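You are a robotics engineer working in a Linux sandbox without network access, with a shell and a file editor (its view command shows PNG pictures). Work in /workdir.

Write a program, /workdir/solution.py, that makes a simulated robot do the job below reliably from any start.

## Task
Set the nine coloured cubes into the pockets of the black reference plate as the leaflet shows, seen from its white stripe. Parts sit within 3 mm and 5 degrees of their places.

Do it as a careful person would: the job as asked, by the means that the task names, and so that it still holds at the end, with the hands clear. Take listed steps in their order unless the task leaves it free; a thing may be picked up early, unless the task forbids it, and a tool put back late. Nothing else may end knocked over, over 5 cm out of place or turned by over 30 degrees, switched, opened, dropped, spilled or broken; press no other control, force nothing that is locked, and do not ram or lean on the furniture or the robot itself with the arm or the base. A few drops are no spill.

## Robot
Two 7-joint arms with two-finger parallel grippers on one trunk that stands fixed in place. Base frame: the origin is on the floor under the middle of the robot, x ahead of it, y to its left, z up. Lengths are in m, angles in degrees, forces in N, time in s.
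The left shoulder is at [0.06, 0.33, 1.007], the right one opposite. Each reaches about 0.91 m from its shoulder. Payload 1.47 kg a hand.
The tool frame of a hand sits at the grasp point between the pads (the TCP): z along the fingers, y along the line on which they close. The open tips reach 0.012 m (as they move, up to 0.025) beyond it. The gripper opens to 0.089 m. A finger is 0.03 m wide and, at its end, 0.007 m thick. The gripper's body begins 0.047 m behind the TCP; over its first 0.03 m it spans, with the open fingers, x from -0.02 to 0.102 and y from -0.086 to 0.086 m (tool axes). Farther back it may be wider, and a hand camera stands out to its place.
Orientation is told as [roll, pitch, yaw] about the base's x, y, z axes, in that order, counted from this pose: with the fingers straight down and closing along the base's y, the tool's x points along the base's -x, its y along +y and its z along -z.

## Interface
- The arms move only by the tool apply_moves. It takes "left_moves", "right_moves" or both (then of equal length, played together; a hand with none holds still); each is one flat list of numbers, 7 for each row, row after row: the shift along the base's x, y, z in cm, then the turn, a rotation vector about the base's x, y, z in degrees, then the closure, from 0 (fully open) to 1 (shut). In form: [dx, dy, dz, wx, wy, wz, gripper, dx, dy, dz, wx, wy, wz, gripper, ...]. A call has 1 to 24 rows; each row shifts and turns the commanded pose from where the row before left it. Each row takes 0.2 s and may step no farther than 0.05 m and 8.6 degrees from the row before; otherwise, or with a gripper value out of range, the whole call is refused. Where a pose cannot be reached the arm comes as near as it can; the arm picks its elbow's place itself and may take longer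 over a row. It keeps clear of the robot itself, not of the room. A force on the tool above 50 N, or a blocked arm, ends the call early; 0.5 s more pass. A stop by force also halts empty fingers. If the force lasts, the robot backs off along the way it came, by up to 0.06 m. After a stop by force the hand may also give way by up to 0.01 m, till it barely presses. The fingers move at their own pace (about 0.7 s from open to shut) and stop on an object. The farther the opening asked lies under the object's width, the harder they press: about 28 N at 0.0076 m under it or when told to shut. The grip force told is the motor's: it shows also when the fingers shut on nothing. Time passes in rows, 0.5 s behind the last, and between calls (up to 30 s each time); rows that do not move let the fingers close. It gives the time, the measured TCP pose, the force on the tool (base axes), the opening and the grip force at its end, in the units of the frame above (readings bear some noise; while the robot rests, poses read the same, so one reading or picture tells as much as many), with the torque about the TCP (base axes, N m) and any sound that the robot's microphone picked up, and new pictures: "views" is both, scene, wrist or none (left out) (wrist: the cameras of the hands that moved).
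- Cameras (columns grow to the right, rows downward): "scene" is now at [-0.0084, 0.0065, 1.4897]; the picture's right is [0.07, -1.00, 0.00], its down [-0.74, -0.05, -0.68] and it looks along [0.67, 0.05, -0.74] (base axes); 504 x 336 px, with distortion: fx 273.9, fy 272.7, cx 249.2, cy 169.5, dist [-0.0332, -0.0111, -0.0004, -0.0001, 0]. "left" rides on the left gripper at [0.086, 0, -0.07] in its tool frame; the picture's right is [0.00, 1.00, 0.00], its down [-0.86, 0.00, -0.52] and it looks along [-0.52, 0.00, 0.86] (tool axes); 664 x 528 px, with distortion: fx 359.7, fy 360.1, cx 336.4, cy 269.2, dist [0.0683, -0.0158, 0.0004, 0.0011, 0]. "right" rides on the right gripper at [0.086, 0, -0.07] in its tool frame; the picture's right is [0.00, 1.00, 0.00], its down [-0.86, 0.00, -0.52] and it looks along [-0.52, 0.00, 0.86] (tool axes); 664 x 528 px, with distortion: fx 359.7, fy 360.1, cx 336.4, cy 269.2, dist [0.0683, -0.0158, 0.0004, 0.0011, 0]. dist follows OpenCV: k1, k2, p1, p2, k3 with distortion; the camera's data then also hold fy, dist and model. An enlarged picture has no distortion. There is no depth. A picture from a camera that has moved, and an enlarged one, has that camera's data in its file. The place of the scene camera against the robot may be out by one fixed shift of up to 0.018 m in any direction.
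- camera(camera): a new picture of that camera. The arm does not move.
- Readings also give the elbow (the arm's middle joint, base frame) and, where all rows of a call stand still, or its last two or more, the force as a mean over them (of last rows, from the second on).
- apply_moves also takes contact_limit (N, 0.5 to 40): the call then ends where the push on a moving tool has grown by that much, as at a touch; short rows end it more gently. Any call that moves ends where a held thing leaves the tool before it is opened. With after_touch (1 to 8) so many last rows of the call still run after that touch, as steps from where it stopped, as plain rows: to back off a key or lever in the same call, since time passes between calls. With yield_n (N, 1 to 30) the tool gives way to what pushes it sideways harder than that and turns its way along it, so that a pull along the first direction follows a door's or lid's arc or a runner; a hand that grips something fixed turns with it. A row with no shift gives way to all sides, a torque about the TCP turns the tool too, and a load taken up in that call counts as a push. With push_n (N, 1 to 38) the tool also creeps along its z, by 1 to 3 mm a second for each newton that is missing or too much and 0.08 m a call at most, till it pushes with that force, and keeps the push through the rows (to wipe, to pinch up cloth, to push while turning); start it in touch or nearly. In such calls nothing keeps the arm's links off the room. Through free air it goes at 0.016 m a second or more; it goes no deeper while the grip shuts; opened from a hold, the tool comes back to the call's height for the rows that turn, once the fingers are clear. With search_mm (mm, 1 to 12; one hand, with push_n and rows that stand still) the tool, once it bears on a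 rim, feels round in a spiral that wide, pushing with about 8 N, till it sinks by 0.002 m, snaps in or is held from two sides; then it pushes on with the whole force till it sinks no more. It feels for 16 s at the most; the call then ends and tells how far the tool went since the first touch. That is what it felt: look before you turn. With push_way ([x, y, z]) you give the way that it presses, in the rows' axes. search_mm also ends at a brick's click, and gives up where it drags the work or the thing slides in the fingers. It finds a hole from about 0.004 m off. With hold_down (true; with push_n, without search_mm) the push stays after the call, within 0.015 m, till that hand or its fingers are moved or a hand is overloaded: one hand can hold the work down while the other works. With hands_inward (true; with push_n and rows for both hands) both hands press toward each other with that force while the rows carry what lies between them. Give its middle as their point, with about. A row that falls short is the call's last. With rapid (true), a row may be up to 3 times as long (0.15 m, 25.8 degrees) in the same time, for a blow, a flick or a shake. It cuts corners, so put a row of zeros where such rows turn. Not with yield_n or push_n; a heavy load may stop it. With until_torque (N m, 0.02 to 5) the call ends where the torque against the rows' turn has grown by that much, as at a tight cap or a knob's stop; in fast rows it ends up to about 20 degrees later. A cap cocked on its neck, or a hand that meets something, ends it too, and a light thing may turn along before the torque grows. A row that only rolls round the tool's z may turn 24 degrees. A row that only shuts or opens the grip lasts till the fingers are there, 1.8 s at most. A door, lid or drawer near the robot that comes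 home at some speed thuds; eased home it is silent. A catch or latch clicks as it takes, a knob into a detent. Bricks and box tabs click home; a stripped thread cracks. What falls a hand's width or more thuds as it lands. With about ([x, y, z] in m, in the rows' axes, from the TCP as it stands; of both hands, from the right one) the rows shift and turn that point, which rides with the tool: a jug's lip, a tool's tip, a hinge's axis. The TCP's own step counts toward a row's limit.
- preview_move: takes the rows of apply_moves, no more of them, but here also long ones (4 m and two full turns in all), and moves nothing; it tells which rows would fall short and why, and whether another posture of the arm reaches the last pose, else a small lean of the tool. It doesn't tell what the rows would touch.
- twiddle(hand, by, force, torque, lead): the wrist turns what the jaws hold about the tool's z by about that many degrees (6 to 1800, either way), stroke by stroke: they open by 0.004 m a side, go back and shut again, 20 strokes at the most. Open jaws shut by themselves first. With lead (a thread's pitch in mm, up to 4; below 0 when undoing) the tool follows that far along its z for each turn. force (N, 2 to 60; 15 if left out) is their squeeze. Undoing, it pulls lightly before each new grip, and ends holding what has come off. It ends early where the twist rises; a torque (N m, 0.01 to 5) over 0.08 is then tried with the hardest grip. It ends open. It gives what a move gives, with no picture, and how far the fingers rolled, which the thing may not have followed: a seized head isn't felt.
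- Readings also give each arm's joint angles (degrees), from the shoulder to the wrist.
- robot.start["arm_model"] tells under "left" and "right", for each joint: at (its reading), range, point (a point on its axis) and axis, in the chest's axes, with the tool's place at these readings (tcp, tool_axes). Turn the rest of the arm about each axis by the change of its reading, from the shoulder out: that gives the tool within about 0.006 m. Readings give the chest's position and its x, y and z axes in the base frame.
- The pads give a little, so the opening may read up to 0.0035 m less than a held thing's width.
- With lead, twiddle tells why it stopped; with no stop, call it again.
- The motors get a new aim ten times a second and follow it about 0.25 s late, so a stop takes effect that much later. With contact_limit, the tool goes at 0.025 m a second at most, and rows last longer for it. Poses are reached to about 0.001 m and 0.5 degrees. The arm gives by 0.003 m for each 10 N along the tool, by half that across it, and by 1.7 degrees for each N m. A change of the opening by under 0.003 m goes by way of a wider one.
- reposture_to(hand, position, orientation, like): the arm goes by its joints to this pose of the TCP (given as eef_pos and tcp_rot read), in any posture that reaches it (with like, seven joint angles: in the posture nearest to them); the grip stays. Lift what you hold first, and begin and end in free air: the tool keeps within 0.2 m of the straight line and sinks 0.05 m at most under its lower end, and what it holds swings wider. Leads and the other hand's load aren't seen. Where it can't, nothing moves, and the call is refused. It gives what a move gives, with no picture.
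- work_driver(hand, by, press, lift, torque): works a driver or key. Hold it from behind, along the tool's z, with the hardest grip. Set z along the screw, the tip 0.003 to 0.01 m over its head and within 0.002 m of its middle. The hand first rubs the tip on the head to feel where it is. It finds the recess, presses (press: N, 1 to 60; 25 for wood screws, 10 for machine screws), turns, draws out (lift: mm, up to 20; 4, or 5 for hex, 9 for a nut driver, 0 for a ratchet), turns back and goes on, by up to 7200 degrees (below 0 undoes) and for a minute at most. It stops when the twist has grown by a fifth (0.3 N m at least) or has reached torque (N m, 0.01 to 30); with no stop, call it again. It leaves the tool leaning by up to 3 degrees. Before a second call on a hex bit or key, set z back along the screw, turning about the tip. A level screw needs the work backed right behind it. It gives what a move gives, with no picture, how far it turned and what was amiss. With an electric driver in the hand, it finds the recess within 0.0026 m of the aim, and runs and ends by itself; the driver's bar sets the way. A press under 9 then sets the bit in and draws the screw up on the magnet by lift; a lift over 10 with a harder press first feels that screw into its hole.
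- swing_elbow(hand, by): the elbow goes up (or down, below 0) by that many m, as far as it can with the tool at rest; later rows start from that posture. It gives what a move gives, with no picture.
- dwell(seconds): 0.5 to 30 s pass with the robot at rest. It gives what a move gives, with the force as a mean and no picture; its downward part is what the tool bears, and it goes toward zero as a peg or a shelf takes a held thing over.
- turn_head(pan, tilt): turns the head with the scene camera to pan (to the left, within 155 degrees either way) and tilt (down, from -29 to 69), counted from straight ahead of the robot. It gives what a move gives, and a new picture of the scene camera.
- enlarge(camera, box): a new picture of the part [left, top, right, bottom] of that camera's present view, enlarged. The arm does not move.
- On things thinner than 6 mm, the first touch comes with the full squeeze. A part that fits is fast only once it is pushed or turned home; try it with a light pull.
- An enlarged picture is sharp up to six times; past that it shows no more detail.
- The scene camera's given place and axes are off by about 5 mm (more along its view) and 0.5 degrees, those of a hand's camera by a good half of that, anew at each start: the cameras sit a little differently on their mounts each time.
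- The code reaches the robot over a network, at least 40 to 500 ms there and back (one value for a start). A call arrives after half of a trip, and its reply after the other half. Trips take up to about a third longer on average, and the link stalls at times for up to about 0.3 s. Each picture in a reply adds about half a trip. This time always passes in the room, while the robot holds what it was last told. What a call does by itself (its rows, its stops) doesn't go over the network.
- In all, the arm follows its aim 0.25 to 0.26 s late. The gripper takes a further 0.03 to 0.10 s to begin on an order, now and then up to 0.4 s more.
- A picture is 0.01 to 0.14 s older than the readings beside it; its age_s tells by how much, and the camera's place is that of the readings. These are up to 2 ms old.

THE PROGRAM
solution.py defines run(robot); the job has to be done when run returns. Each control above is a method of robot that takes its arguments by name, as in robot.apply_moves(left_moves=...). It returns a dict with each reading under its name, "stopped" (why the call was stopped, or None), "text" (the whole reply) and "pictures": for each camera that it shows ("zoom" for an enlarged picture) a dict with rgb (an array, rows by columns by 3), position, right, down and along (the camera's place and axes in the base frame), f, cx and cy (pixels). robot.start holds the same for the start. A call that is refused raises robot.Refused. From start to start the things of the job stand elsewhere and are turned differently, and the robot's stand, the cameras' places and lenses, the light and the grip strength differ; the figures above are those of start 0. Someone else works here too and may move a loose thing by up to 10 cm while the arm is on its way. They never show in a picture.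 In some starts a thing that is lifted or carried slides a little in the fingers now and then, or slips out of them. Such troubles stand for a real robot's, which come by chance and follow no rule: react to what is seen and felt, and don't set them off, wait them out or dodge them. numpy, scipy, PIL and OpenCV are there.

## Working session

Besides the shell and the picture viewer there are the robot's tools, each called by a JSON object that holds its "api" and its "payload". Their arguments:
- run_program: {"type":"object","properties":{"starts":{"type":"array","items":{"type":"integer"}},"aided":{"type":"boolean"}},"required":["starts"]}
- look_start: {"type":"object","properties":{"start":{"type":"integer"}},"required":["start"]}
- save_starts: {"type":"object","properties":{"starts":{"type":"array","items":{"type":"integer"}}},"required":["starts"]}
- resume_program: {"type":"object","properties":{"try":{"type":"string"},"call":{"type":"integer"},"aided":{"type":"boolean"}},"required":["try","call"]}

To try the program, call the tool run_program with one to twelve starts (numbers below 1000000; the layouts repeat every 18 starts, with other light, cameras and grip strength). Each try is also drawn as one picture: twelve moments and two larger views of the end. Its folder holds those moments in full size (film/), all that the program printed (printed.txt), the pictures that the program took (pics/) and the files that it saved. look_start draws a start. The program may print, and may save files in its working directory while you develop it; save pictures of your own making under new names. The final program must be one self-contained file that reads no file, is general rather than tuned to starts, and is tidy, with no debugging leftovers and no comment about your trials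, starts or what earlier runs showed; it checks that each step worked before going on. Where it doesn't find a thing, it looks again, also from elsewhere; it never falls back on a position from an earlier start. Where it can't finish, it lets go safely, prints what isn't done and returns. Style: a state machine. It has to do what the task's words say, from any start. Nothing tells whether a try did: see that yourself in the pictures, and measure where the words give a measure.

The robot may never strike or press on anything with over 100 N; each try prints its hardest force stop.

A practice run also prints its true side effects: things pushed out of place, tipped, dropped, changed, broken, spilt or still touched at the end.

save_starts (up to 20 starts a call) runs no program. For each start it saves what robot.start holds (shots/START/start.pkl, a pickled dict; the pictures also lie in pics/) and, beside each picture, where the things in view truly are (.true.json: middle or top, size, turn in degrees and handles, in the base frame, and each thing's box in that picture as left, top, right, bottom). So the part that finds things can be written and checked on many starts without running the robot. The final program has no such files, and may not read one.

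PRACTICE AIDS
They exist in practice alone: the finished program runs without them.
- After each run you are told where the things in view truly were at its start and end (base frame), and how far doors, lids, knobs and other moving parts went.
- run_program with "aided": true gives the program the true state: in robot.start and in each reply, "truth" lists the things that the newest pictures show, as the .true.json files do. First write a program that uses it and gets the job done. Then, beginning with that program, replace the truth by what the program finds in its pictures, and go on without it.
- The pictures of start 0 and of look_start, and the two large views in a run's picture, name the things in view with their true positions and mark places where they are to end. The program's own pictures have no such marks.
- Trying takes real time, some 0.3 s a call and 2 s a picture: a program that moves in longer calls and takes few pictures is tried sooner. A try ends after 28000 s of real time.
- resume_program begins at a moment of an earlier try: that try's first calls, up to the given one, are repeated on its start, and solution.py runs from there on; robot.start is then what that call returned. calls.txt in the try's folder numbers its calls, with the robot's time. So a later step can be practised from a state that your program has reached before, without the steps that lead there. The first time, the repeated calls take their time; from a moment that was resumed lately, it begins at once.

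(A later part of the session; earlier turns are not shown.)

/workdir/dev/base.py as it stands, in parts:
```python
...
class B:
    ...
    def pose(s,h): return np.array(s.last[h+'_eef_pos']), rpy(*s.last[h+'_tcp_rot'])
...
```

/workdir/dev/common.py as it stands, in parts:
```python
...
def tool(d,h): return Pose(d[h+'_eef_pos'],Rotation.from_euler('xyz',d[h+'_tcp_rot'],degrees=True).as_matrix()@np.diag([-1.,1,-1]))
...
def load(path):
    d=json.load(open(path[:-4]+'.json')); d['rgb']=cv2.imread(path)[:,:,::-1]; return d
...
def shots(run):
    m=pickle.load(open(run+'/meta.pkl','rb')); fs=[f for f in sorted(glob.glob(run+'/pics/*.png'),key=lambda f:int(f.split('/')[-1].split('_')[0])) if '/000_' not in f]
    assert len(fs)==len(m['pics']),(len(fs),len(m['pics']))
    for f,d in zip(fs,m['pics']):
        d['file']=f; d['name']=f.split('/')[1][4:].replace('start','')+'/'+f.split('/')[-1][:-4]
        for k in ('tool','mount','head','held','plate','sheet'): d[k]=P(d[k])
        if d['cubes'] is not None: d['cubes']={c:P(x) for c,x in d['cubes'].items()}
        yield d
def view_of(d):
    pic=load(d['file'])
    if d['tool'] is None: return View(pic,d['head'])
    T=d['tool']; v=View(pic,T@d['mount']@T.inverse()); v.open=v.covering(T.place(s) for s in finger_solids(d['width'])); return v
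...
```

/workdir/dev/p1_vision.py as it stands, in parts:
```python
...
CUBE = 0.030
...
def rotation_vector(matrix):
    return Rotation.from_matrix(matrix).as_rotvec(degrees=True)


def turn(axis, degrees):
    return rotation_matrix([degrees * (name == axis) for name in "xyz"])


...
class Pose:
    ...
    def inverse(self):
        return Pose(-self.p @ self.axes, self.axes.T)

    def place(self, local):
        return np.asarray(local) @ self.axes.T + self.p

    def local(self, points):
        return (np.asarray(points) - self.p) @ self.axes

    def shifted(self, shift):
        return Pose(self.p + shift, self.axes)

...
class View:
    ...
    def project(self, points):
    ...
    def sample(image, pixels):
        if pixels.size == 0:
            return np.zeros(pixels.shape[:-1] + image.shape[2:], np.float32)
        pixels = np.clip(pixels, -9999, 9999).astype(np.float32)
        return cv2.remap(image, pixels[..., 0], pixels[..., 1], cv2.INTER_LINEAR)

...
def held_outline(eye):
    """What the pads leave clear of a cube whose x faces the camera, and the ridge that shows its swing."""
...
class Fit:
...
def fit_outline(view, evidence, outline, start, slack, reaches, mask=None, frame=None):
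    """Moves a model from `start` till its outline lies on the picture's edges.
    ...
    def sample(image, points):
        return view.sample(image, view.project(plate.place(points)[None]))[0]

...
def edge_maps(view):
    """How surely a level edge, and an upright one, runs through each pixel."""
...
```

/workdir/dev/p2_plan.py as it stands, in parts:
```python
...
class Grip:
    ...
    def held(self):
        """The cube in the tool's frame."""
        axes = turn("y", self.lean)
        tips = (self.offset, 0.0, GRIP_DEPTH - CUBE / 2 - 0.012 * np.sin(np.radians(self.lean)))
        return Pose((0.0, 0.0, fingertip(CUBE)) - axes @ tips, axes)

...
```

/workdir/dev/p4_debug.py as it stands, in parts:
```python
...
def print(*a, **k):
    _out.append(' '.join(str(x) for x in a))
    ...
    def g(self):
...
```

```bash
cd /workdir && cat dev/p3_job.py
```

```text
# ------------------------------------------------------------------- the job

HEAD_DIRECTIONS = [(0, 42), (25, 42), (-25, 42), (0, 30), (0, 55)]
MOST_SETBACKS = 80
MOST_TRIES = 14                     # errands begun for any one colour


class State(enum.Enum):
    PREPARE = "clear the head's view and calibrate the hand cameras"
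    READ_LEAFLET = "read the leaflet"
    MEASURE_PLATE = "find and measure the plate"
    SURVEY = "look where everything is"
    SEARCH = "look for a missing cube from elsewhere"
    CHOOSE = "plan the next errand"
    APPROACH = "measure the cube from above"
    GRASP = "grasp the cube"
    CARRY = "carry the cube over its goal"
    ALIGN = "line the cube up with its pocket"
    INSERT = "lower the cube into its pocket"
    DIVERT = "find a free spot for the held cube"
    SET_DOWN = "set the cube down on a free spot"
    RELEASE = "let go of the cube"
    INSPECT = "check the whole plate"
    FINISH = "take the hands clear"
    DONE = "nothing"


class Job:
    """The state machine; each state is the method of its name, which returns the next state."""

    def __init__(self, robot):
        self.robot = robot
        self.arms = [Arm(robot, "left"), Arm(robot, "right")]
        self.head = Head(robot)
        self.world = None
        self.errand = None
        self.held = None            # the cube in the tool's frame
        self.setbacks = 0
        self.retries = 0            # with the present hold
        self.plate_looks = 0        # since the last survey that agreed with it
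        self.inspections = 0
        self.tries = dict.fromkeys(COLOURS, 0)
        self.abandoned = {}         # colours with the reason
        self.ruled_out = []         # colours with a place where the hand saw no such cube

    def run(self):
        state = State.PREPARE
        while state is not State.DONE:
            try:
                state = getattr(self, state.name.lower())()
            except Exception as error:
                state = self.recover(state, error)
        self.report()

    def setback(self, what, state):
        print(what)
        self.setbacks += 1
        return state if self.setbacks < MOST_SETBACKS else State.FINISH

    def retry(self, what):
        """Once more from over the goal, or else by way of a free spot."""
        self.retries += 1
        return self.setback(what, State.CARRY if self.retries < 4 else State.DIVERT)

    def recover(self, state, error):
        what = f"Could not {state.value}: {error}"
        if state is State.FINISH:
            print(what)
            return State.DONE
        if self.world is None or self.world.plate is None:
            return self.setback(what, state)
        return self.setback(what, State.DIVERT if any(arm.holds_cube for arm in self.arms) else State.SURVEY)

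    def abandon(self, colour, reason):
        self.abandoned[colour] = reason
        return self.setback(f"The {colour} cube is left out: {reason}.", State.CHOOSE)

    def report(self):
        missing = [colour for colour in COLOURS if self.world is None or colour not in self.world.seated]
        for colour in missing:
            print(f"Not done: the {colour} cube is not in its pocket ({self.abandoned.get(colour, 'stopped early')}).")
        if not missing:
            print("All nine cubes sit in their pockets.")

    def next_colour(self):
        order = sorted(COLOURS, key=lambda colour: POCKETS.index(self.world.pockets[colour]))
        return next((c for c in order if c not in self.world.seated and c not in self.abandoned), None)

    # Moves

    def rise(self, arm):
        target = self.world.above(arm.aim)
        return target.p[2] < arm.aim.p[2] + 0.002 or arm.move(target, step=0.015)

    def travel(self, arm, target, step=0.04):
        """Up, and then over everything to a pose."""
        if self.world is None:
            return arm.move(target, step=step)
        return self.rise(arm) and arm.move(*self.world.route(arm.aim, target, round(arm.width, 2)), step=step)

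    def rest(self, arms):
        for arm in arms:
            if not arm.resting:
                if not (self.travel(arm, arm.rest) or self.travel(arm, arm.rest)):
                    arm.move(arm.aim.raised(max(0.0, arm.rest.p[2] - arm.aim.p[2])))
                arm.take_rest_posture()

    def send(self, arm, target, opening):
        """Takes one empty hand out, with the other at rest."""
        self.rest(other for other in self.arms if other is not arm)
        self.rise(arm)
        arm.set_opening(opening)
        return self.travel(arm, target)

    def look_over(self, point, height, twist):
        """A hand's view down on a point; None if neither hand gets there."""
        arm = min(self.arms, key=lambda each: level_distance(each.shoulder, point))
        bearing = arm.bearing(point)
        for back, lean in itertools.product((0.0, 0.03, 0.06, 0.09, 0.12), (0, 10)):
            target = tool_pose(point - turn("z", bearing) @ (back, 0, 0), bearing + arm.side * twist, lean)
            tool = target @ Pose((0.03, 0.0, -height))
            if (arm.spare_reach(tool) > 0.01
                    and self.world.wall_clearance(tool.place(hand_points(FULL_OPENING))) > 0.035):
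                self.send(arm, self.world.above(tool), FULL_OPENING)
                return arm.look()
        return None

    # Looks

    def bench_views(self, direction):
        """The head's views of the bench's left and right half, with the arms out of the way."""
        world = self.world
        self.rest(self.arms)
        self.head.face(direction)
        foot = world.sheet.p[0]
        halves = (box_corners((foot - 0.31, -0.07 * side, world.bench), (foot + 0.04, 0.5 * side, world.bench + 0.04))
                  for side in (1, -1))
        return [view for view in map(self.head.zoom, halves) if view]

    def find_cubes(self, view, colours, height_slack, thorough=()):
        """The best fit of each colour's cube, sought first where it was last seen."""
        world, found = self.world, {}
        for colour, points in cube_candidates(view, colours, world.bench, world.sheet).items():
            points = ([world.cubes[colour].p] if colour in world.cubes else []) + points
            points = [point for point in points
                      if all(level_distance(point, place) > CUBE for name, place in self.ruled_out if name == colour)]
            found[colour] = find_cube(view, colour, points, world.bench, world.sheet, world.plate, height_slack,
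                                      colour in thorough)
        return found

    def find_plate(self, view, height_slack, **options):
        world = self.world
        return view and find_plate(view, world.bench, height_slack, world.sheet, world.filled, **options)

    def track_plate(self, view):
        world = self.world
        loose = [cube for colour, cube in world.cubes.items() if colour not in world.seated]
        return track_plate(view, world.plate, world.filled, loose)

    def update_plate(self, view):
        plate = self.track_plate(view)
        if plate is not None:
            self.world.set_plate(plate)
        return plate is not None

    def update_cubes(self, view, colours, wanted=None):
        """Takes in the loose cubes that a hand's view shows well; tells whether the wanted one is among them."""
        world, seen = self.world, {}
        for colour, fit in self.find_cubes(view, set(colours) - world.seated, 0.003, [wanted]).items():
            expected = colour in world.cubes and level_distance(world.cubes[colour].p, fit.pose.p) < 0.02
            if fit.seen > 0.7 and fit.support > (0.6 if expected and colour == wanted else 0.75):
                seen[colour] = fit.pose
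        world.cubes.update(seen)
        return wanted in seen

    def is_seated(self, view, colour):
        fit = fit_seated_cube(view, colour, self.world.place_of(colour))
        return fit.support > 0.75 and fit.seen > 0.7

    def confirm_seated(self, view, colour):
        if self.update_plate(view) and self.is_seated(view, colour):
            self.world.seated.add(colour)
            self.world.set_plate(self.world.plate)
        return colour in self.world.seated

    def measure_hold(self, view):
        """Takes in how the cube now lies between the pads; tells whether the view shows it."""
        tool, lean = self.errand.arm.tool, self.errand.grip.lean
        fit = fit_held_cube(view, tool, self.held)
        if fit.support > 0.6:
            held = tool.inverse() @ fit.pose
            _, swing, spin = rotation_vector(held.axes)
            self.held = Pose(held.p, turn("z", spin) @ turn("y", lean if abs(swing - lean) < 3 else swing))
        return fit.support > 0.6

    def past_held(self, view):
        """The view, less what the held cube hides."""
        view.open = view.covering([(self.errand.arm.tool @ self.held).place(SIGNS * (CUBE / 2 + 0.001))])
        return view

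    def slipped(self):
        return self.setback(f"The {self.errand.colour} cube slipped out of the fingers.", State.SURVEY)

    # States

    def prepare(self):
        for arm in self.arms:
            arm.set_opening(FULL_OPENING)
            self.rest([arm])
            best = find_mount(View(arm.picture(), Pose()), arm.tool)
            for shift in ((0.0, -0.08, 0.0), (-0.04, 0.06, 0.04), (0.05, 0.0, 0.05)):
                if best.support < 0.9:
                    arm.move(arm.rest.shifted(np.multiply(shift, (1, arm.side, 1))))
                    best = best_of([best, find_mount(View(arm.picture(), Pose()), arm.tool)])
            if best.support < 0.6:
                return self.setback(f"The {arm.name} camera does not show its fingers.", State.FINISH)
            arm.mount = best.pose
        self.rest(self.arms)
        return State.READ_LEAFLET

    def read_leaflet(self):
        corners = box_corners((-SHEET_SIZE[0] / 2 - 0.04, -0.04, 0), (SHEET_SIZE[0] / 2 + 0.04, SHEET_SIZE[1] + 0.04, 0))
        for direction in HEAD_DIRECTIONS:
            sheet = find_sheet(self.head.face(direction))
            view = sheet and self.head.zoom(sheet.place(corners))
            sheet = view and (find_sheet(view) or sheet)
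            pattern = sheet and read_pattern(view, sheet)
            if pattern:
                self.world = World(self.arms, sheet, pattern)
                return State.MEASURE_PLATE
        return self.setback("The leaflet cannot be read.", State.FINISH)

    def measure_plate(self):
        """The head finds the plate and a hand measures it; the difference corrects the head's camera."""
        world = self.world
        self.plate_looks += 1
        for direction in HEAD_DIRECTIONS:
            guesses = filter(None, (self.find_plate(view, 0.0005) for view in self.bench_views(direction)))
            closer = (self.find_plate(self.head.zoom_around(guess.p, 0.15), 0.0005) for guess in guesses)
            rough = next(filter(None, closer), None)
            for twist in (20, 65) if rough else ():
                plate = self.find_plate(self.look_over(rough.p, 0.16, twist), 0.02, yaws=rough.yaw + np.arange(-4, 5, 2))
                if plate is None or np.linalg.norm(plate.p - rough.p) > 0.045:
                    continue
                shift = Pose(plate.p - rough.p)
                self.head.correction, world.sheet = shift @ self.head.correction, shift @ world.sheet
                world.bench = plate.p[2] - PLATE_HEIGHT
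                world.set_plate(plate)
                world.ground += list(plate.place(SIGNS * (*PLATE_HALF, 0)))
                world.ground += list(world.sheet.place(SIGNS * (SHEET_SIZE[0] / 2, 0, 0)))
                return State.SURVEY
        return self.setback("The plate is not to be found.", State.FINISH)

    def survey(self):
        world = self.world
        views = self.bench_views(HEAD_DIRECTIONS[0])
        plates = filter(None, map(self.track_plate, views))
        if self.plate_looks < 3 and not any(level_distance(plate.p, world.plate.p) < 0.006 for plate in plates):
            return self.setback("The plate is no longer where it was.", State.MEASURE_PLATE)
        self.plate_looks = 0

        found = [self.find_cubes(view, COLOURS, 0.002) for view in views]
        for colour in COLOURS:
            fit = best_of(fits[colour] for fits in found)
            if colour in world.seated:
                if fit.merit < 0.85 or level_distance(fit.pose.p, world.place_of(colour).p) < 0.02:
                    continue
                world.seated.remove(colour)
            if 0 < fit.merit < 0.8:
                view = self.head.zoom_around(fit.pose.p, 0.09)
                if view:
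                    view.white = views[0].white
                    fit = best_of([fit, self.find_cubes(view, [colour], 0.002, [colour])[colour]])
            world.cubes.pop(colour, None)
            if fit.merit > 0.55:
                world.cubes[colour] = fit.pose
            if fit.merit > 0.85 and fit.pose.p[2] > world.bench:
                world.ground.append(fit.pose.p)

        points, rooms = zip(*(flat_places(view, world.bench) for view in views))
        world.spots = [spot for spot in zip(points[0], np.max(rooms, axis=0)) if spot[1] > 0.021]
        return State.CHOOSE

    def search(self):
        world, colour = self.world, self.next_colour()
        self.ruled_out = [entry for entry in self.ruled_out if entry[0] != colour]
        middle = world.sheet.levelled().place([0, -0.15, 0]) * (1, 0, 1)
        points = [world.cubes[colour].p] if colour in world.cubes else []
        points += [world.plate.p] + [middle + (0, y, 0) for y in (0.0, -0.17, 0.17, -0.34, 0.34, -0.5, 0.5)]
        for twist, point in itertools.product((20, 70), points):
            view = self.look_over(point, 0.17, twist)
            if view and self.update_cubes(view, [colour], colour):
                return State.CHOOSE
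        return self.abandon(colour, "it is nowhere to be seen")

    def choose(self):
        world, colour = self.world, self.next_colour()
        if colour is None:
            return State.INSPECT
        self.tries[colour] += 1
        if self.tries[colour] > MOST_TRIES:
            return self.abandon(colour, "it failed too often")
        if colour not in world.cubes:
            return State.SEARCH
        for _ in range(12):
            errand = world.errand_for(colour) or world.errand_making_room(colour)
            if errand is None:
                break
            arm, ends = errand.arm, (errand.pick, errand.drop)
            if arm.can_reach(world.above(errand.pick), errand.pick, *map(world.above, ends), errand.drop):
                self.errand = errand
                return State.APPROACH
            short = [(arm, tool, np.inf) for tool in ends if not arm.can_reach(world.above(tool), tool)]
            world.troubles += short or [(arm, errand.drop, 8.0)]
        self.tries[colour] += 3
        return self.setback(f"Neither hand has a way for the {colour} cube.", State.SEARCH)

    def approach(self):
        world, errand = self.world, self.errand
        arm, colour = errand.arm, errand.colour
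        expected = world.cubes[colour]
        if not self.send(arm, world.above(errand.pick), errand.grip.opening):
            world.troubles.append((arm, errand.pick, 10.0))
            return self.setback(f"The {arm.name} hand did not get over the {colour} cube.", State.SURVEY)
        view = arm.look()
        if level_distance(expected.p, world.place_of(colour).p) < 0.015 and self.confirm_seated(view, colour):
            return State.SURVEY
        if beyond_plate(world.plate, expected.p) < 0.05:
            self.update_plate(view)
        if not self.update_cubes(view, COLOURS, colour):
            self.ruled_out.append((colour, expected.p))
            return self.setback(f"The {colour} cube is not under the hand.", State.SURVEY)
        if level_distance(expected.p, world.cubes[colour].p) > 0.025:
            return self.setback(f"The {colour} cube is not where it was.", State.SURVEY)

        picks = [pick for pick in world.picks(colour) if pick.arm is arm and pick.grip.lean == errand.grip.lean
                 and abs(pick.pick.yaw - errand.pick.yaw) < 25]
        pick = cheapest(picks)
        if pick is None or (world.cubes[colour].tilt > 8 and errand.spot is None):
            return State.CHOOSE
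        self.errand = replace(errand, grip=pick.grip, pick=pick.pick)
        return State.GRASP

    def grasp(self):
        world, errand = self.world, self.errand
        arm, colour = errand.arm, errand.colour
        arm.set_opening(errand.grip.opening)
        arm.move(errand.pick.raised(arm.aim.p[2] - errand.pick.p[2] - 0.015))
        arm.move(errand.pick, step=0.005, contact_limit=5)
        if arm.tool.p[2] - errand.pick.p[2] < 0.005:
            arm.set_opening(0.0)
        if not arm.holds_cube:
            arm.set_opening(errand.grip.opening)
            world.troubles.append((arm, errand.pick, 3.0))
            return self.setback(f"The fingers did not get hold of the {colour} cube.", State.SURVEY)
        self.held, self.retries = errand.grip.held, 0
        del world.cubes[colour]
        self.ruled_out = [entry for entry in self.ruled_out if entry[0] != colour]
        return State.CARRY

    def carry(self):
        world, errand = self.world, self.errand
        arm, colour = errand.arm, errand.colour
        arrived = self.travel(arm, world.above(errand.drop), step=0.025)
        if not arm.holds_cube:
            return self.slipped()
        if not arrived:
            world.troubles.append((arm, errand.drop, 10.0))
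            return self.setback(f"The {colour} cube did not get over its goal.", State.DIVERT)
        view = arm.look()
        hold_seen = self.measure_hold(view)
        self.update_cubes(self.past_held(view), set(COLOURS) - {colour})
        if errand.spot is not None:
            if errand.drop is errand.pick or world.is_free(colour, errand.spot.p, 0.045):
                return State.SET_DOWN
            return self.setback(f"The spot for the {colour} cube is no longer free.", State.DIVERT)
        if not hold_seen and self.tries[colour] < 4:
            return self.setback(f"The {colour} cube lies badly in the fingers.", State.DIVERT)
        way = world.way_to_pocket(arm, colour, self.held) if self.update_plate(view) else None
        if way is None:
            world.troubles.append((arm, errand.drop, 3.0))
            return self.setback(f"The {colour} cube cannot go into its pocket from here.", State.DIVERT)
        self.errand = replace(errand, drop=way.tool)
        if level_distance(way.tool.p, errand.drop.p) > 0.02 or angle_between(way.tool, errand.drop) > 15:
            return self.retry(f"The {colour} cube needs another way into its pocket.")
        return State.ALIGN

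    def align(self):
        world, arm, colour = self.world, self.errand.arm, self.errand.colour
        if arm.tool.p[2] > self.errand.drop.p[2] + 0.04:
            arm.steer(self.errand.drop.raised(0.038))
        for _ in range(4):
            free = arm.steer(self.errand.drop.raised(POCKET_DEPTH + 0.004), step=0.005, contact_limit=5)
            if not arm.holds_cube:
                return self.slipped()
            if not free and arm.tool.p[2] > self.errand.drop.p[2] + POCKET_DEPTH + 0.007:
                return self.retry(f"Something is in the way of the {colour} cube.")
            if not self.update_plate(self.past_held(arm.look())) and self.retries == 0:
                return self.retry("The plate is not under the hand.")
            place = world.place_of(colour)
            yaw = arm.tool.yaw + wrap(place.yaw - arm.tool.yaw, 90)
            drop = tool_pose(place.p, yaw, 0) @ self.held.inverse()
            self.errand = replace(self.errand, drop=drop)
            if level_distance(drop.p, arm.tool.p) > 0.007 or angle_between(drop, arm.tool) > 8:
                return self.retry(f"The {colour} cube is well off its pocket.")
            if level_distance((arm.tool @ self.held).p, place.p) < 0.0007 and angle_between(drop, arm.tool) < 1.5:
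                break
        return State.INSERT

    def insert(self):
        arm, colour, drop = self.errand.arm, self.errand.colour, self.errand.drop
        arm.move(arm.aim.raised(drop.p[2] - arm.tool.p[2] - 0.0015), step=0.002, contact_limit=6)
        if arm.holds_cube and arm.tool.p[2] > drop.p[2] + 0.0025:
            arm.feel_for_pocket()
        if not arm.holds_cube:
            return self.slipped()
        if arm.tool.p[2] < drop.p[2] + 0.005:
            return State.RELEASE
        return self.retry(f"The {colour} cube missed its pocket.")

    def divert(self):
        errand = self.errand
        self.rise(errand.arm)
        self.errand = self.world.to_spot([replace(errand, cost=0.0)], onward=False)
        if self.errand is None:
            self.errand = replace(errand, drop=errand.pick, spot=(errand.pick @ errand.grip.held).stood_up())
        return State.CARRY

    def set_down(self):
        world, errand = self.world, self.errand
        arm, colour = errand.arm, errand.colour

        def height():
            return cube_corners(arm.tool @ self.held)[:, 2].min() - world.bench

        touched = not arm.move(arm.aim.raised(0.014 - height()), step=0.005, contact_limit=4)
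        if not touched:
            touched = not arm.move(arm.aim.raised(-0.005 - height()), step=0.002, contact_limit=4)
        if not arm.holds_cube:
            return self.slipped()
        if touched and height() < TRAY_FLOOR + 0.004:
            return State.RELEASE
        world.spots = [spot for spot in world.spots if level_distance(spot[0], errand.spot.p) > 0.025]
        return self.setback(f"The spot for the {colour} cube is not flat.", State.DIVERT)

    def release(self):
        arm, colour = self.errand.arm, self.errand.colour
        self.world.cubes[colour] = (arm.tool @ self.held).stood_up()
        arm.set_opening(RELEASE_OPENING)
        self.rise(arm)
        if self.errand.spot is None and not self.confirm_seated(arm.look(), colour):
            return self.setback(f"The {colour} cube does not sit right.", State.SURVEY)
        return State.SURVEY

    def inspect(self):
        world = self.world
        doubtful = set(world.seated)
        for twist in (20, 65, 110):
            view = self.look_over(world.plate.p, 0.15, twist) if doubtful else None
            if view and self.update_plate(view):
                doubtful = {colour for colour in doubtful if not self.is_seated(view, colour)}
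        world.seated -= doubtful
        self.inspections += 1
        if doubtful and self.inspections < 4:
            return self.setback(f"Not seen in their pockets: {', '.join(sorted(doubtful))}.", State.SURVEY)
        return State.FINISH

    def finish(self):
        for arm in self.arms:
            if arm.holds_cube:
                self.travel(arm, self.world.above(self.errand.pick), step=0.025)
                arm.move(self.errand.pick.raised(-0.005), step=0.003, contact_limit=4)
                arm.set_opening(RELEASE_OPENING)
        self.rest(self.arms)
        return State.DONE


def run(robot):
    Job(robot).run()
```

```bash
cd /workdir && cat dev/t11.py && python dev/t11.py 1 runs/012* | tail -15
```

```text
from common import *
rng=np.random.default_rng(0)
noise=float(sys.argv[1]); runs=sys.argv[2:]
ims=[];ts=[];tilts=[];N=0;B=0
for run in runs:
    R=[];cnt={}
    for d in shots(run):
        if d['holds'] and d['truth'] and d['state']=='carry':
            cnt[d['colour']]=cnt.get(d['colour'],0)+1
            if cnt[d['colour']]>3: continue
            T=[t for t in d['truth'] if t['name']=='reference cube']; tt=min(T,key=lambda t:np.linalg.norm(t['centre']-d['tool'].p)); tp=d['tool'].local(tt['centre'])
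            if np.linalg.norm(tp-(0,0,.028))>0.02: continue
            if tt['tilt']>1: tilts.append((d['name'],tt['tilt']))
            exp=Pose(tp+np.array([rng.uniform(-5,5),0,rng.uniform(-11,3)])*min(noise,1)/1000,turn('y',min(35,d['lean']+(rng.uniform(-20,20) if noise>1 else 0))))
            v=view_of(d); t0=time.time(); f=fit_held_cube(v,d['tool'],exp,*([d['colour']] if fit_held_cube.__code__.co_argcount>3 else [])); ts.append(time.time()-t0); h=d['tool'].inverse()@f.pose
            R.append((d,v,f,np.r_[(h.p-tp)*1000,rotation_vector(h.axes)[1]-d['lean'],f.support]))
    if not R: continue
    A=np.array([r[3] for r in R]); med=np.median(A,axis=0); N+=len(R)
    for d,v,f,e in R:
        if np.abs(e-med)[:3].max()>1.8 or abs(e[3])>3.5 or e[4]<0.7:
            B+=1
            if len(ims)<14: print('  ',d['name'],d['colour'],e); ims.append(draw(v,f.pose,held_outline,edge_maps(v)[0],size=260,r=0.035,mask=np.ones_like(v.open)))
print(N,B,np.mean(ts),tilts)
if ims: sheet_of(ims,7)
   30/252_left pink [ 0.5  0.2  5.4 15.7  0.6]
   35/211_left orange [ 1.9 -0.3 -4.3 -0.1  0.7]
   35/233_right orange [ 4.5  1.  -6.  -0.4  0.7]
84 3 0.17504415057954334 [('30/252_left', 2)]
```

View /workdir/dev/t.png

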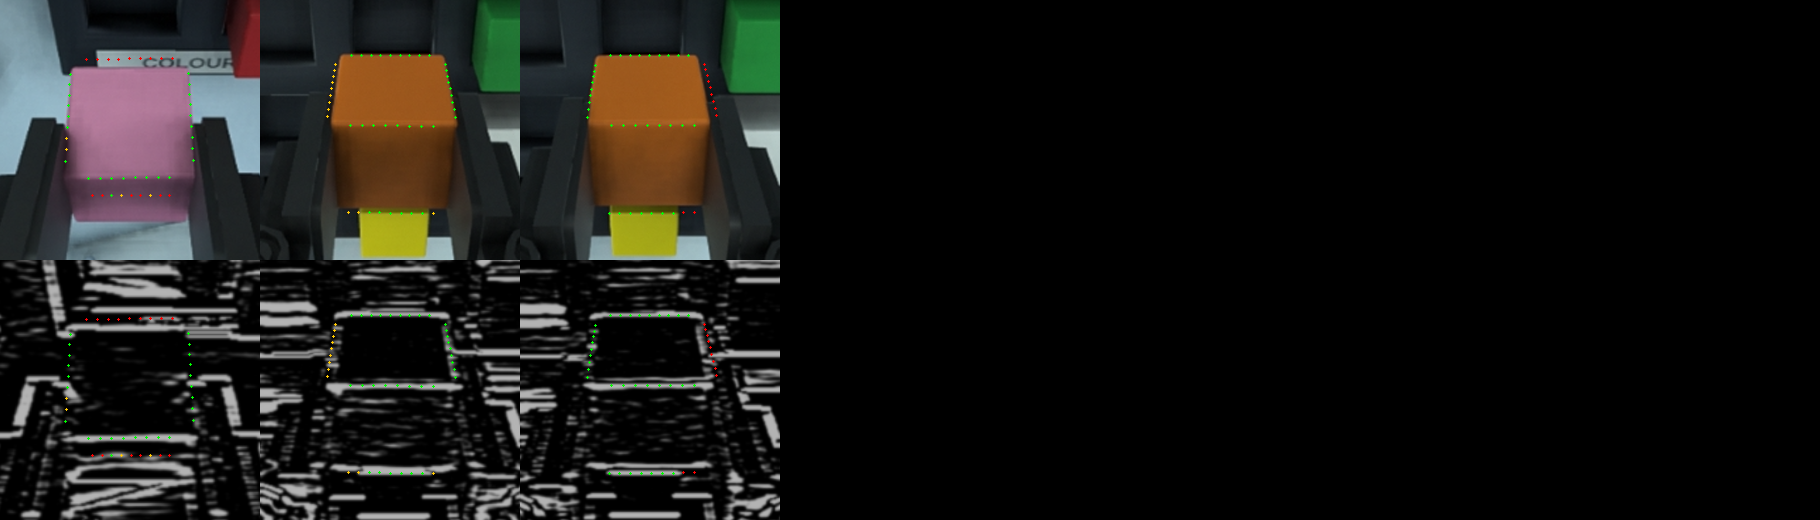

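```bash
cd /workdir && cat dev/p2_plan.py; cat dev/common.py
```

```text
# ----------------------------------------------------------------- the robot

FULL_OPENING = 0.0888
FINGERS_DOWN = np.diag([-1.0, 1.0, -1.0])
ELBOW_UP = [-40, -29, 0, 119, 0, 90, -170]
FLANGE, WRIST_OFFSET, WRIST_REACH = 0.247, 0.076, 0.649
MOST_ROWS = 24


def tool_pose(point, yaw, lean):
    """Fingers down; a lean takes the wrist back over the hand's camera."""
    return Pose(point, turn("z", yaw) @ turn("y", -lean) @ FINGERS_DOWN)


def lean_of(tool):
    ahead, _, up = tool.axes[:, 2] @ turn("z", tool.yaw)
    return np.degrees(np.arctan2(ahead, -up))


def between(start, end, step, angle=7.0):
    """The poses on the way from one tool pose to another, with a gentle start and stop."""
    first, last = (np.array([*tool.p, tool.yaw, lean_of(tool)]) for tool in (start, end))
    change = last - first
    count = int(np.ceil(max(np.linalg.norm(change[:3]) / step, np.linalg.norm(change[3:]) / angle)))
    stops = [first + change * (k + 0.5) / count for k in range(count if count > 1 else 0)]
    return [tool_pose(stop[:3], *stop[3:]) for stop in stops] + [end]


@lru_cache(maxsize=None)
def hand_points(opening):
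    """Points on the fingers, the knuckles, the camera and the wrist, in the tool's frame."""
    tip = fingertip(opening)
    profile = [(0.0, 0.0), (0.009, 0.0), (0.009, 0.009), (0.013, 0.018), (0.015, 0.028), (0.021, 0.038),
               (0.044, 0.075)]
    fingers = [(x, side * (opening / 2 + out), tip - back)
               for x in np.linspace(-0.014, 0.014, 9) for side in (-1, 1) for out, back in profile]
    camera = list(itertools.product((0.07, 0.102), (-0.025, 0.0, 0.025), (-0.047, -0.09)))
    wrist = [(0.05 * np.cos(a), 0.05 * np.sin(a), z)
             for a in np.radians(range(0, 360, 30)) for z in (-0.08, -0.14, -0.22)]
    return np.array(fingers + camera + wrist)


class Arm:
    """One arm: its latest readings, the pose it was last told, and its camera."""

    def __init__(self, robot, name):
        self.robot, self.name = robot, name
        self.side = 1 if name == "left" else -1
        self.shoulder = np.array(robot.start["chest position"]) + (0.06, 0.33 * self.side, 0.0)
        self.rest = tool_pose(self.shoulder + (0.24, 0.22 * self.side, 0.093), 50 * self.side, 0)
        self.mount = Pose()
        self.closure = 0.0
        self.resting = False
        self.read(robot.start)

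    def read(self, reply):
        roll, pitch, yaw = reply[f"{self.name}_tcp_rot"]
        axes = turn("z", yaw) @ turn("y", pitch) @ turn("x", roll) @ FINGERS_DOWN
        self.tool = self.aim = Pose(reply[f"{self.name}_eef_pos"], axes)
        self.width = reply[f"{self.name}_width"]

    @property
    def holds_cube(self):
        return self.closure == 1 and abs(self.width - CUBE) < 0.0045

    def bearing(self, point):
        return np.degrees(np.arctan2(point[1] - self.shoulder[1], point[0] - self.shoulder[0]))

    def twist(self, tool):
        """How far the last joint is turned from its stop, with the elbow upright."""
        return self.side * (tool.yaw - self.bearing(tool.p))

    def spare_reach(self, tool):
        along = tool.axes[:, 2]
        to_flange = tool.p - FLANGE * along - self.shoulder
        return WRIST_REACH - np.linalg.norm(to_flange - WRIST_OFFSET * unit(to_flange - (to_flange @ along) * along))

    def rows(self, poses):
        steps = [(*(b.p - a.p) * 100, *rotation_vector(b.axes @ a.axes.T), self.closure)
                 for a, b in zip([self.aim] + poses, poses)]
        return {f"{self.name}_moves": [float(number) for row in steps for number in row]}

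    def play(self, poses, **options):
        """Runs through poses; tells whether the arm got to the last one."""
        self.resting = False
        for first in range(0, len(poses), MOST_ROWS):
            part = poses[first:first + MOST_ROWS]
            reply = self.robot.apply_moves(**self.rows(part), views="none", **options)
            self.read(reply)
            if reply["stopped"]:
                return False
            if not any("out of reach" in key for key in reply):
                self.aim = part[-1]
            elif not self.is_at(part[-1]):
                return False
        if not self.is_at(self.aim):
            aim = self.aim
            self.read(self.robot.dwell(seconds=1.0))
            self.aim = aim
        return self.is_at(poses[-1])

    def is_at(self, pose):
        return np.linalg.norm(self.tool.p - pose.p) < 0.006 and angle_between(self.tool, pose) < 3

    def move(self, *targets, step=0.04, **options):
        poses = [pose for a, b in zip((self.aim,) + targets, targets) for pose in between(a, b, step)]
        return self.play(poses + poses[-1:], **options)

    def steer(self, target, **options):
        """A short move that also makes up for what the arm now stands off its aim."""
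        return self.move(Pose(self.aim.p + target.p - self.tool.p, target.axes @ self.tool.axes.T @ self.aim.axes),
                         **options)

    def can_reach(self, *targets):
        poses = [pose for a, b in zip((self.aim,) + targets, targets) for pose in between(a, b, 0.25, 50)]
        return not any("fall short" in key for key in self.robot.preview_move(**self.rows(poses)))

    def set_opening(self, opening):
        closure = float(np.clip(1 - opening / FULL_OPENING, 0, 1))
        if closure != self.closure:
            self.closure = closure
            self.play([self.aim])

    def feel_for_pocket(self):
        rows = self.rows([self.aim] * 2)
        self.read(self.robot.apply_moves(**rows, views="none", push_n=8, search_mm=4, push_way=[0, 0, -1]))

    def take_rest_posture(self):
        self.read(self.robot.reposture_to(hand=self.name, position=self.rest.p.tolist(),
                                          orientation=[0, 0, 50 * self.side], like=ELBOW_UP))
        self.resting = True

    def picture(self):
        return self.robot.camera(camera=self.name)["pictures"][self.name]

    def look(self):
        view = View(self.picture(), self.tool @ self.mount @ self.tool.inverse())
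        view.open = view.covering(self.tool.place(solid) for solid in finger_solids(self.width))
        return view


class Head:
    def __init__(self, robot):
        self.robot = robot
        self.correction = Pose()
        self.direction = self.picture = None

    def face(self, direction):
        if direction != self.direction:
            self.direction = direction
            self.picture = self.robot.turn_head(pan=direction[0], tilt=direction[1])["pictures"]["scene"]
        return View(self.picture, self.correction)

    def zoom(self, points):
        """A new, enlarged view that takes in some points; None if they lie outside the picture."""
        whole = View(self.picture, self.correction)
        pixels = whole.project(points)
        low, high = (np.clip(np.rint(end), 0, whole.size) for end in (pixels.min(axis=0), pixels.max(axis=0)))
        if (high - low).min() < 24:
            return None
        reply = self.robot.enlarge(camera="scene", box=[int(end) for end in (*low, *high)])
        return View(reply["pictures"]["zoom"], self.correction)

    def zoom_around(self, point, radius):
        return self.zoom(point + SIGNS * (radius, radius, 0.02))


# ------------------------------------------------------------------ planning

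GRIP_DEPTH = 0.014                  # of the fingertips under the cube's top
RELEASE_OPENING = 0.037
HEADROOM = 0.022                    # under a carried cube
LEANS = (0, 7, 14, 20)


@dataclass(frozen=True)
class Grip:
    lean: float
    offset: float = 0.0
    opening: float = 0.046

    @cached_property
    def held(self):
        """The cube in the tool's frame."""
        axes = turn("y", self.lean)
        tips = (self.offset, 0.0, GRIP_DEPTH - CUBE / 2 - 0.012 * np.sin(np.radians(self.lean)))
        return Pose((0.0, 0.0, fingertip(CUBE)) - axes @ tips, axes)

    @property
    def cost(self):
        return (self.lean / 13) ** 2 + 200 * abs(self.offset) + 100 * (Grip.opening - self.opening)


GRIPS = [Grip(*choice) for choice in itertools.product(LEANS, (0.0, -0.005, 0.005), (0.046, 0.038))]


@dataclass
class Way:
    cost: float
    tool: Pose


@dataclass
class Errand:
    """One trip of a cube: into its pocket, or else to a free spot."""
    colour: str
    arm: Arm
    grip: Grip
    pick: Pose
    drop: Pose
    spot: Pose = None
    cost: float = 0.0


def shortfall(value, wanted, scale):
    return (max(0.0, wanted - value) / scale) ** 2


def cheapest(choices):
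    return min((choice for choice in choices if choice.cost < np.inf), key=lambda choice: choice.cost, default=None)


class World:
    """What is known of the bench, and the errands that it allows."""

    def __init__(self, arms, sheet, pattern):
        self.arms, self.sheet = arms, sheet
        self.pockets = {colour: pocket for pocket, colour in pattern.items()}
        self.bench = sheet.p[2]
        self.plate = None
        self.cubes, self.seated = {}, set()
        self.ground = []            # points that are known to lie on the bench
        self.spots = []             # flat places, with the room round each
        self.troubles = []          # tool poses that did not work, with what that counts against them

    def place_of(self, colour):
        return seat(self.plate, self.pockets[colour])

    @property
    def filled(self):
        return {colour: self.pockets[colour] for colour in self.seated}

    def set_plate(self, plate):
        self.plate = plate.levelled()
        self.cubes.update({colour: self.place_of(colour) for colour in self.seated})

    def above(self, tool):
        """The pose over another at which a held cube passes over all the others."""
        top = max([self.bench + CUBE] + [cube_corners(cube)[:, 2].max() for cube in self.cubes.values()])
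        return tool.raised(max(0.0, top + HEADROOM + CUBE / 2 + Grip(0).held.p[2] - tool.p[2]))

    def wall_clearance(self, points):
        """From the leaflet, and from the equipment that stands in line with its foot."""
        behind, beside = beyond_foot(self.sheet, points)
        lean = np.radians(SHEET_LEAN)
        over_sheet = (points[:, 2] - self.bench) * np.sin(lean) - behind * np.cos(lean)
        return np.maximum(-behind, np.minimum(over_sheet, -beside)).min()

    def clearance(self, points, colour):
        """From the plate and from the cubes of other colours."""
        boxes = [(self.plate.raised(-PLATE_HEIGHT / 2), (*PLATE_HALF, PLATE_HEIGHT / 2))]
        boxes += [(cube, CUBE / 2) for name, cube in self.cubes.items()
                  if name != colour and level_distance(cube.p, points[0]) < 0.16]
        return min(box_distance(pose, half, points).min() for pose, half in boxes)

    def strain(self, arm, tool, opening, colour):
        """What speaks against taking the hand down to a pose; infinite where it cannot be done."""
        twist = arm.twist(tool)
        spare = arm.spare_reach(tool.raised(self.bench + 0.102 - tool.p[2]))
        if not -20 < twist < 150 or abs(tool.yaw) > 140 or spare < 0.002:
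            return np.inf
        points = tool.place(hand_points(opening))
        wall, room = self.wall_clearance(points), self.clearance(points, colour)
        if wall < 0.0 or room < 0.001:
            return np.inf
        trouble = sum(cost for other, pose, cost in self.troubles
                      if other is arm and level_distance(pose.p, tool.p) < 0.015
                      and abs(pose.yaw - tool.yaw) < 12 and abs(lean_of(pose) - lean_of(tool)) < 4)
        return (trouble + shortfall(twist, 10, 12) + shortfall(spare, 0.025, 0.012) + shortfall(wall, 0.03, 0.012)
                + shortfall(room, 0.006, 0.0025) + (tool.yaw / 110) ** 2)

    def way(self, arm, colour, cube, held, opening):
        """The best of the tool poses that have a cube, standing where `cube` does, held as `held`."""
        spins = (0, 180) if cube.tilt > 8 else (0, 90, 180, 270)
        tools = (tool_pose(cube.p, cube.yaw + spin, 0) @ held.inverse() for spin in spins)
        return cheapest(Way(self.strain(arm, tool, opening, colour), tool) for tool in tools)

    def is_free(self, colour, point, room):
        return all(level_distance(cube.p, point) > room for name, cube in self.cubes.items() if name != colour)

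    def way_to_pocket(self, arm, colour, held):
        place = self.place_of(colour)
        return self.way(arm, colour, place, held, RELEASE_OPENING) if self.is_free(colour, place.p, 0.038) else None

    def picks(self, colour):
        """Errands that are planned as far as the grasp."""
        ways = ((arm, grip, self.way(arm, colour, self.cubes[colour], grip.held, grip.opening))
                for arm in self.arms for grip in GRIPS)
        return [Errand(colour, arm, grip, way.tool, None, cost=way.cost + grip.cost) for arm, grip, way in ways if way]

    def to_pocket(self, picks):
        ways = ((pick, self.way_to_pocket(pick.arm, pick.colour, pick.grip.held)) for pick in picks)
        return cheapest(replace(pick, drop=way.tool, cost=pick.cost + way.cost) for pick, way in ways if way)

    def free_spots(self, colour):
        """Flat places on the bench that leave room for a cube and the fingers round it."""
        hull = cv2.convexHull(np.array([point[:2] for point in self.ground], np.float32))
        chosen = []
        for point, room in sorted(self.spots, key=lambda spot: -spot[1]):
            if (cv2.pointPolygonTest(hull, (float(point[0]), float(point[1])), True) > -0.005
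                    and beyond_foot(self.sheet, point)[0] < -0.05 and beyond_plate(self.plate, point) > 0.04
                    and self.is_free(colour, point, 0.056)
                    and all(level_distance(point, other) > 0.015 for other, _ in chosen)):
                chosen.append((point, room))
        return chosen

    def to_spot(self, picks, onward):
        """The best errand to a free spot; with onward, one from which the cube can go on to its pocket."""
        picks = [cheapest(pick for pick in picks if (pick.arm, pick.grip.lean) == key)
                 for key in dict.fromkeys((pick.arm, pick.grip.lean) for pick in picks)]
        if not picks:
            return None
        colour = picks[0].colour
        sequels = [(arm, Grip(lean), self.way_to_pocket(arm, colour, Grip(lean).held))
                   for arm in self.arms for lean in LEANS]
        front = min(point[0] for point in self.ground)
        errands = []
        for (point, room), yaw in itertools.product(self.free_spots(colour), range(0, 90, 15)):
            spot = Pose((*point[:2], self.bench + CUBE / 2 + TRAY_FLOOR / 2), turn("z", yaw))
            later = 0.0
            if onward:
                ways = ((self.way(arm, colour, spot, grip.held, grip.opening), grip.cost + end.cost)
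                        for arm, grip, end in sequels if end)
                later = min((way.cost + cost for way, cost in ways if way), default=np.inf)
            for pick in picks if later < np.inf else ():
                way = self.way(pick.arm, colour, spot, pick.grip.held, RELEASE_OPENING)
                if way:
                    cost = (pick.cost + way.cost + later + shortfall(room, 0.032, 0.005)
                            + shortfall(point[0] - front, 0.05, 0.03) + 3 * level_distance(point, pick.pick.p))
                    errands.append(replace(pick, drop=way.tool, spot=spot, cost=cost))
        return cheapest(errands)

    def errand_for(self, colour):
        """Straight into the pocket if that is easy, or else by way of a free spot."""
        picks = self.picks(colour)
        direct = self.to_pocket(picks) if self.cubes[colour].tilt < 8 else None
        if direct and direct.cost < 8:
            return direct
        relay = self.to_spot(picks, onward=True)
        return direct if direct and (relay is None or direct.cost < relay.cost + 4) else relay

    def errand_making_room(self, colour):
        """Takes away a cube that is in the way of this one's."""
        ends = np.array([self.cubes[colour].p, self.place_of(colour).p])
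        others = sorted(set(self.cubes) - self.seated - {colour},
                        key=lambda name: level_distance(ends, self.cubes[name].p).min())
        helpful = [name for name in others if self.without(name).errand_for(colour)]
        near = [name for name in others if level_distance(ends, self.cubes[name].p).min() < 0.06]
        for name in helpful + near:
            elsewhere = copy.copy(self)
            elsewhere.spots = [spot for spot in self.spots if level_distance(spot[0], self.cubes[name].p) > 0.05]
            errand = elsewhere.to_spot(self.picks(name), onward=False)
            if errand:
                return errand
        return None

    def without(self, colour):
        other = copy.copy(self)
        other.cubes = {name: cube for name, cube in self.cubes.items() if name != colour}
        other.spots = self.spots + [(self.cubes[colour].p, CUBE)]
        return other

    def route(self, start, end, opening):
        """Waypoints that keep the hand off the leaflet and the equipment on its way."""
        away = -self.sheet.levelled().axes[:, 1]
        at_ends = min(self.wall_clearance(tool.place(hand_points(opening))) for tool in (start, end))
        for back in (0.0, 0.03, 0.06, 0.09):
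            a, b = start.shifted(away * back), end.shifted(away * back)
            on_way = min(self.wall_clearance(tool.place(hand_points(opening))) for tool in between(a, b, 0.02))
            if on_way > min(0.02, at_ends - 0.002):
                break
        return [a, b, end] if back else [end]
import sys,pickle,time; sys.path.insert(0,'dev')
from p1_vision import *
np.set_printoptions(precision=1,suppress=True,linewidth=200)
def tool(d,h): return Pose(d[h+'_eef_pos'],Rotation.from_euler('xyz',d[h+'_tcp_rot'],degrees=True).as_matrix()@np.diag([-1.,1,-1]))
def truth(d):
    out={}
    for t in d['truth']:
        n=t['name']
        if n=='reference plate': out['plate']=Pose(np.array(t['centre'])+[0,0,.009],turn('z',t['yaw']))
        elif n.endswith('cube') or n.split()[0] in COLOURS: out[n.split()[0]]=Pose(t['centre'],turn('z',t['yaw']))
    return out
def truth(d):
    T=d['truth']
    pl=[Pose(np.array(t['centre'])+[0,0,.009],turn('z',t['yaw'])) for t in T if t['name']=='reference plate']
    return (pl[0] if pl else None),[Pose(t['centre'],turn('z',t['yaw'])) for t in T if t['name']=='reference cube']
def handview(d,h,mount=Pose()):
    T=tool(d,h); v=View(d['pictures'][h],T@mount@T.inverse())
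    v.open=v.covering(T.place(s) for s in finger_solids(d[h+'_width'])); v.open[-12:]=0
    return v
def draw(v,pose,outline,evidence,size=300,r=0.035,mask=None):
    c=v.project(pose.p); k=size/(2*r/v.pixel_size(pose.p))
    M=np.array([[k,0,size/2-k*c[0]],[0,k,size/2-k*c[1]]])
    im=cv2.warpAffine(np.clip(v.rgb,0,255).astype(np.uint8)[:,:,::-1].copy(),M,(size,size),flags=cv2.INTER_CUBIC)
    ev=cv2.cvtColor(cv2.warpAffine(np.clip(evidence*180,0,255).astype(np.uint8),M,(size,size)),cv2.COLOR_GRAY2BGR)
    s=outline(pose.local(v.pose.p)); P=pose.place(s[:,:3]); A=s[:,3:6]@pose.axes.T
    tol=max(0.9*v.pixel_size(pose.p),0.0005)
    off,found,vis=edge_offsets(v,np.ones_like(v.open) if outline is held_outline else evidence,v.open if mask is None else mask,P,A,s[:,6]==1,2.5*tol,True,1.0)
    for p,o,f,w in zip(v.project(P),off,found,vis):
        q=M@np.r_[p,1]; col=(128,128,128) if not w else (0,0,255) if not f else (0,255,0) if abs(o)<tol else (0,200,255)
        for t in (im,ev): cv2.circle(t,(int(round(q[0])),int(round(q[1]))),1,col,-1)
    return np.vstack([im,ev])
def sheet_of(ims,cols,path='dev/t.png'):
    ims=list(ims)
    while len(ims)%cols: ims.append(np.zeros_like(ims[0]))
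    cv2.imwrite(path,np.vstack([np.hstack(ims[i:i+cols]) for i in range(0,len(ims),cols)]))
import json,re,glob
CAM=Pose([0.086,0,-0.07],np.array([[0,1,0],[-0.856,0,-0.517],[-0.517,0,0.856]]).T)
def load(path):
    d=json.load(open(path[:-4]+'.json')); d['rgb']=cv2.imread(path)[:,:,::-1]; return d
def mounts(run):
    l=[x for x in open(run+'/printed.txt') if 'mount' in x][0]
    out={}
    for n,p,r in re.findall(r'(\w+) mount p \[(.*?)\] r \[(.*?)\]',l):
        out[n]=Pose(np.array(p.split(),float)/1000,rotation_matrix(np.array(r.split(),float)))
    return out
def runview(run,name,width=0.030):
    d=load(f'{run}/pics/{name}.png'); h=name.split('_')[1]
    T=View(d,Pose()).pose@CAM.inverse()
    v=View(d,T@mounts(run)[h]@T.inverse()); v.open=v.covering(T.place(s) for s in finger_solids(width))
    return v,T
def P(a): return None if a is None else Pose(*a)
def shots(run):
    m=pickle.load(open(run+'/meta.pkl','rb')); fs=[f for f in sorted(glob.glob(run+'/pics/*.png'),key=lambda f:int(f.split('/')[-1].split('_')[0])) if '/000_' not in f]
    assert len(fs)==len(m['pics']),(len(fs),len(m['pics']))
    for f,d in zip(fs,m['pics']):
        d['file']=f; d['name']=f.split('/')[1][4:].replace('start','')+'/'+f.split('/')[-1][:-4]
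        for k in ('tool','mount','head','held','plate','sheet'): d[k]=P(d[k])
        if d['cubes'] is not None: d['cubes']={c:P(x) for c,x in d['cubes'].items()}
        yield d
def view_of(d):
    pic=load(d['file'])
    if d['tool'] is None: return View(pic,d['head'])
    T=d['tool']; v=View(pic,T@d['mount']@T.inverse()); v.open=v.covering(T.place(s) for s in finger_solids(d['width'])); return v
def true_plate(run):
    m=pickle.load(open(run+'/meta.pkl','rb'))
    return [(d['call'],truth(d)[0]) for d in m['pics'] if d['truth'] and truth(d)[0] is not None]
def true_held(d):
    _,cs=truth(d); t=min(cs,key=lambda c:np.linalg.norm(c.p-d['tool'].p))
    return d['tool']@Pose(d['tool'].local(t.p),turn('y',d['lean']))
def find_cubes(v,colours,bench,sheet,plate,slack,thorough=(),expected={}):
    return {c:find_cube(v,c,([expected[c].p] if c in expected else [])+pts,bench,sheet,plate,slack,c in thorough) for c,pts in cube_candidates(v,colours,bench,sheet).items()}
```

```bash
cd /workdir && cat > dev/t23.py <<'E'
from common import *
import p1_vision as V
def held2(view, tool, expected, colour, K=6, W=1.0, CW=2.0):
    level, upright = edge_maps(view)
    slides = np.array(list(itertools.product(range(-24, 25), [0], range(-14, 35)))) * 0.0005
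    span = np.linspace(-0.011, 0.011, 24)
    faces = np.array([(CUBE / 2, 0, along) for along in span] + [(along, 0, -CUBE / 2) for along in span[2:-2:2]])
    last_swing = rotation_vector(expected.axes)[1]
    def edges(image, points):
        return view.sample(image, view.project(points + (slides @ tool.axes.T)[:, None])).mean(axis=1)
    guesses = []
    for swing in (np.clip(last_swing, -25, 35), *range(-25, 36, 5)):
        cube = tool @ Pose(expected.p * (1, 0, 1), turn("y", swing))
        outline = held_outline(cube.local(view.pose.p))
        points, sides = cube.place(outline[:, :3]), np.abs(outline[:, 4]) > 0.5
        score = (3 * edges(level, points[~sides]) + 2 * edges(upright, points[sides])
                 - 27 * edges(level, cube.place(faces))
                 - 60 * np.linalg.norm(slides, axis=1) - 0.3 * abs(swing - last_swing) ** 0.3)
        for _ in range(3):
            k=score.argmax()
            guesses.append((score[k], cube.shifted(tool.axes @ slides[k])))
            score[np.linalg.norm(slides-slides[k],axis=1)<0.002]=-99
    guesses.sort(key=lambda g:-g[0])
    everywhere = np.ones_like(view.open)
    return [(s,fit_outline(view, everywhere, held_outline, start, [0.002, 0.0007, 0.002, 0.7, 3, 0.7], [], mask=everywhere, frame=tool.axes)) for s,start in guesses[:K]]
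rng=np.random.default_rng(0)
out=[]
for run in sys.argv[1:]:
    cnt={}
    for d in shots(run):
        if d['holds'] and d['truth'] and d['state']=='carry':
            cnt[d['colour']]=cnt.get(d['colour'],0)+1
            if cnt[d['colour']]>3: continue
            T=[t for t in d['truth'] if t['name']=='reference cube']; tt=min(T,key=lambda t:np.linalg.norm(t['centre']-d['tool'].p)); tp=d['tool'].local(tt['centre'])
            if np.linalg.norm(tp-(0,0,.028))>0.02: continue
            v=view_of(d)
            for noise in (0,1):
                exp=Pose(tp+np.array([rng.uniform(-5,5),0,rng.uniform(-11,3)])*(noise or .15)/1000,turn('y',d['lean']))
                rows=[]
                for s,f in held2(v,d['tool'],exp,d['colour'],K=16):
                    h=d['tool'].inverse()@f.pose
                    rows.append(np.r_[(h.p-tp)*1000,rotation_vector(h.axes)[1]-d['lean'],f.support,s])
                out.append((run,d['name'],d['colour'],noise,np.array(rows)))
pickle.dump(out,open('dev/held.pkl','wb'))
E
time python dev/t23.py runs/009* runs/010* runs/012*
cat > dev/t24.py <<'E'
from common import *
out=pickle.load(open('dev/held.pkl','rb'))
med={}
for run in {o[0] for o in out}:
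    for side in ('left','right'):
        A=[o[4][0] for o in out if o[0]==run and o[1].endswith(side)]
        if A: med[run,side]=np.median(A,axis=0) if len(A)>4 else np.zeros(6)
def ev(K,W,show=False):
    bad=0;E=[]
    for run,name,c,noise,R in out:
        r=R[:K][np.argmax(R[:K,4]*W+R[:K,5])]; e=r-med[run,name.split('_')[-1]]
        E.append(e[:3])
        if np.abs(e[:3]).max()>1.8 or abs(r[3])>3.5 or r[4]<0.7:
            bad+=1
            if show: print('  ',name,c,noise,r)
    print(K,W,bad,len(out),np.sqrt(np.mean(np.square(E),axis=0))*10)
for K in (1,4,8,16):
    for W in (1,3,6,12,100): 
        ev(K,W)
        if K==1: break
ev(8,6,True)
E
python dev/t24.py
```

```text
1 1 8 494 [4.  3.1 5.9]
4 1 4 494 [3.9 3.1 4.6]
4 3 4 494 [3.9 3.1 4.6]
4 6 4 494 [3.9 3.1 4.6]
4 12 4 494 [3.9 3.1 4.7]
4 100 4 494 [3.9 3.1 4.6]
8 1 4 494 [3.9 3.1 4.6]
8 3 4 494 [3.9 3.1 4.6]
8 6 4 494 [3.9 3.1 4.6]
8 12 4 494 [3.9 3.1 4.7]
8 100 4 494 [3.9 3.1 4.6]
16 1 4 494 [3.9 3.1 4.6]
16 3 4 494 [3.9 3.1 4.6]
16 6 4 494 [3.9 3.1 4.6]
16 12 4 494 [3.9 3.1 4.7]
16 100 6 494 [3.9 3.1 4.8]
   27/205_right orange 0 [ 0.4 -0.5 -0.6  5.   1.   3.3]
   27/205_right orange 1 [ 0.4 -0.5 -0.6  5.   1.   2.8]
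   35/062_right white 0 [ 0.2  0.1 -0.2  4.7  0.9  2.4]
   35/062_right white 1 [ 0.1  0.  -0.1  4.7  0.9  2.1]
8 6 4 494 [3.9 3.1 4.6]
real	1m42.017s
user	1m39.747s
sys	0m2.343s
```

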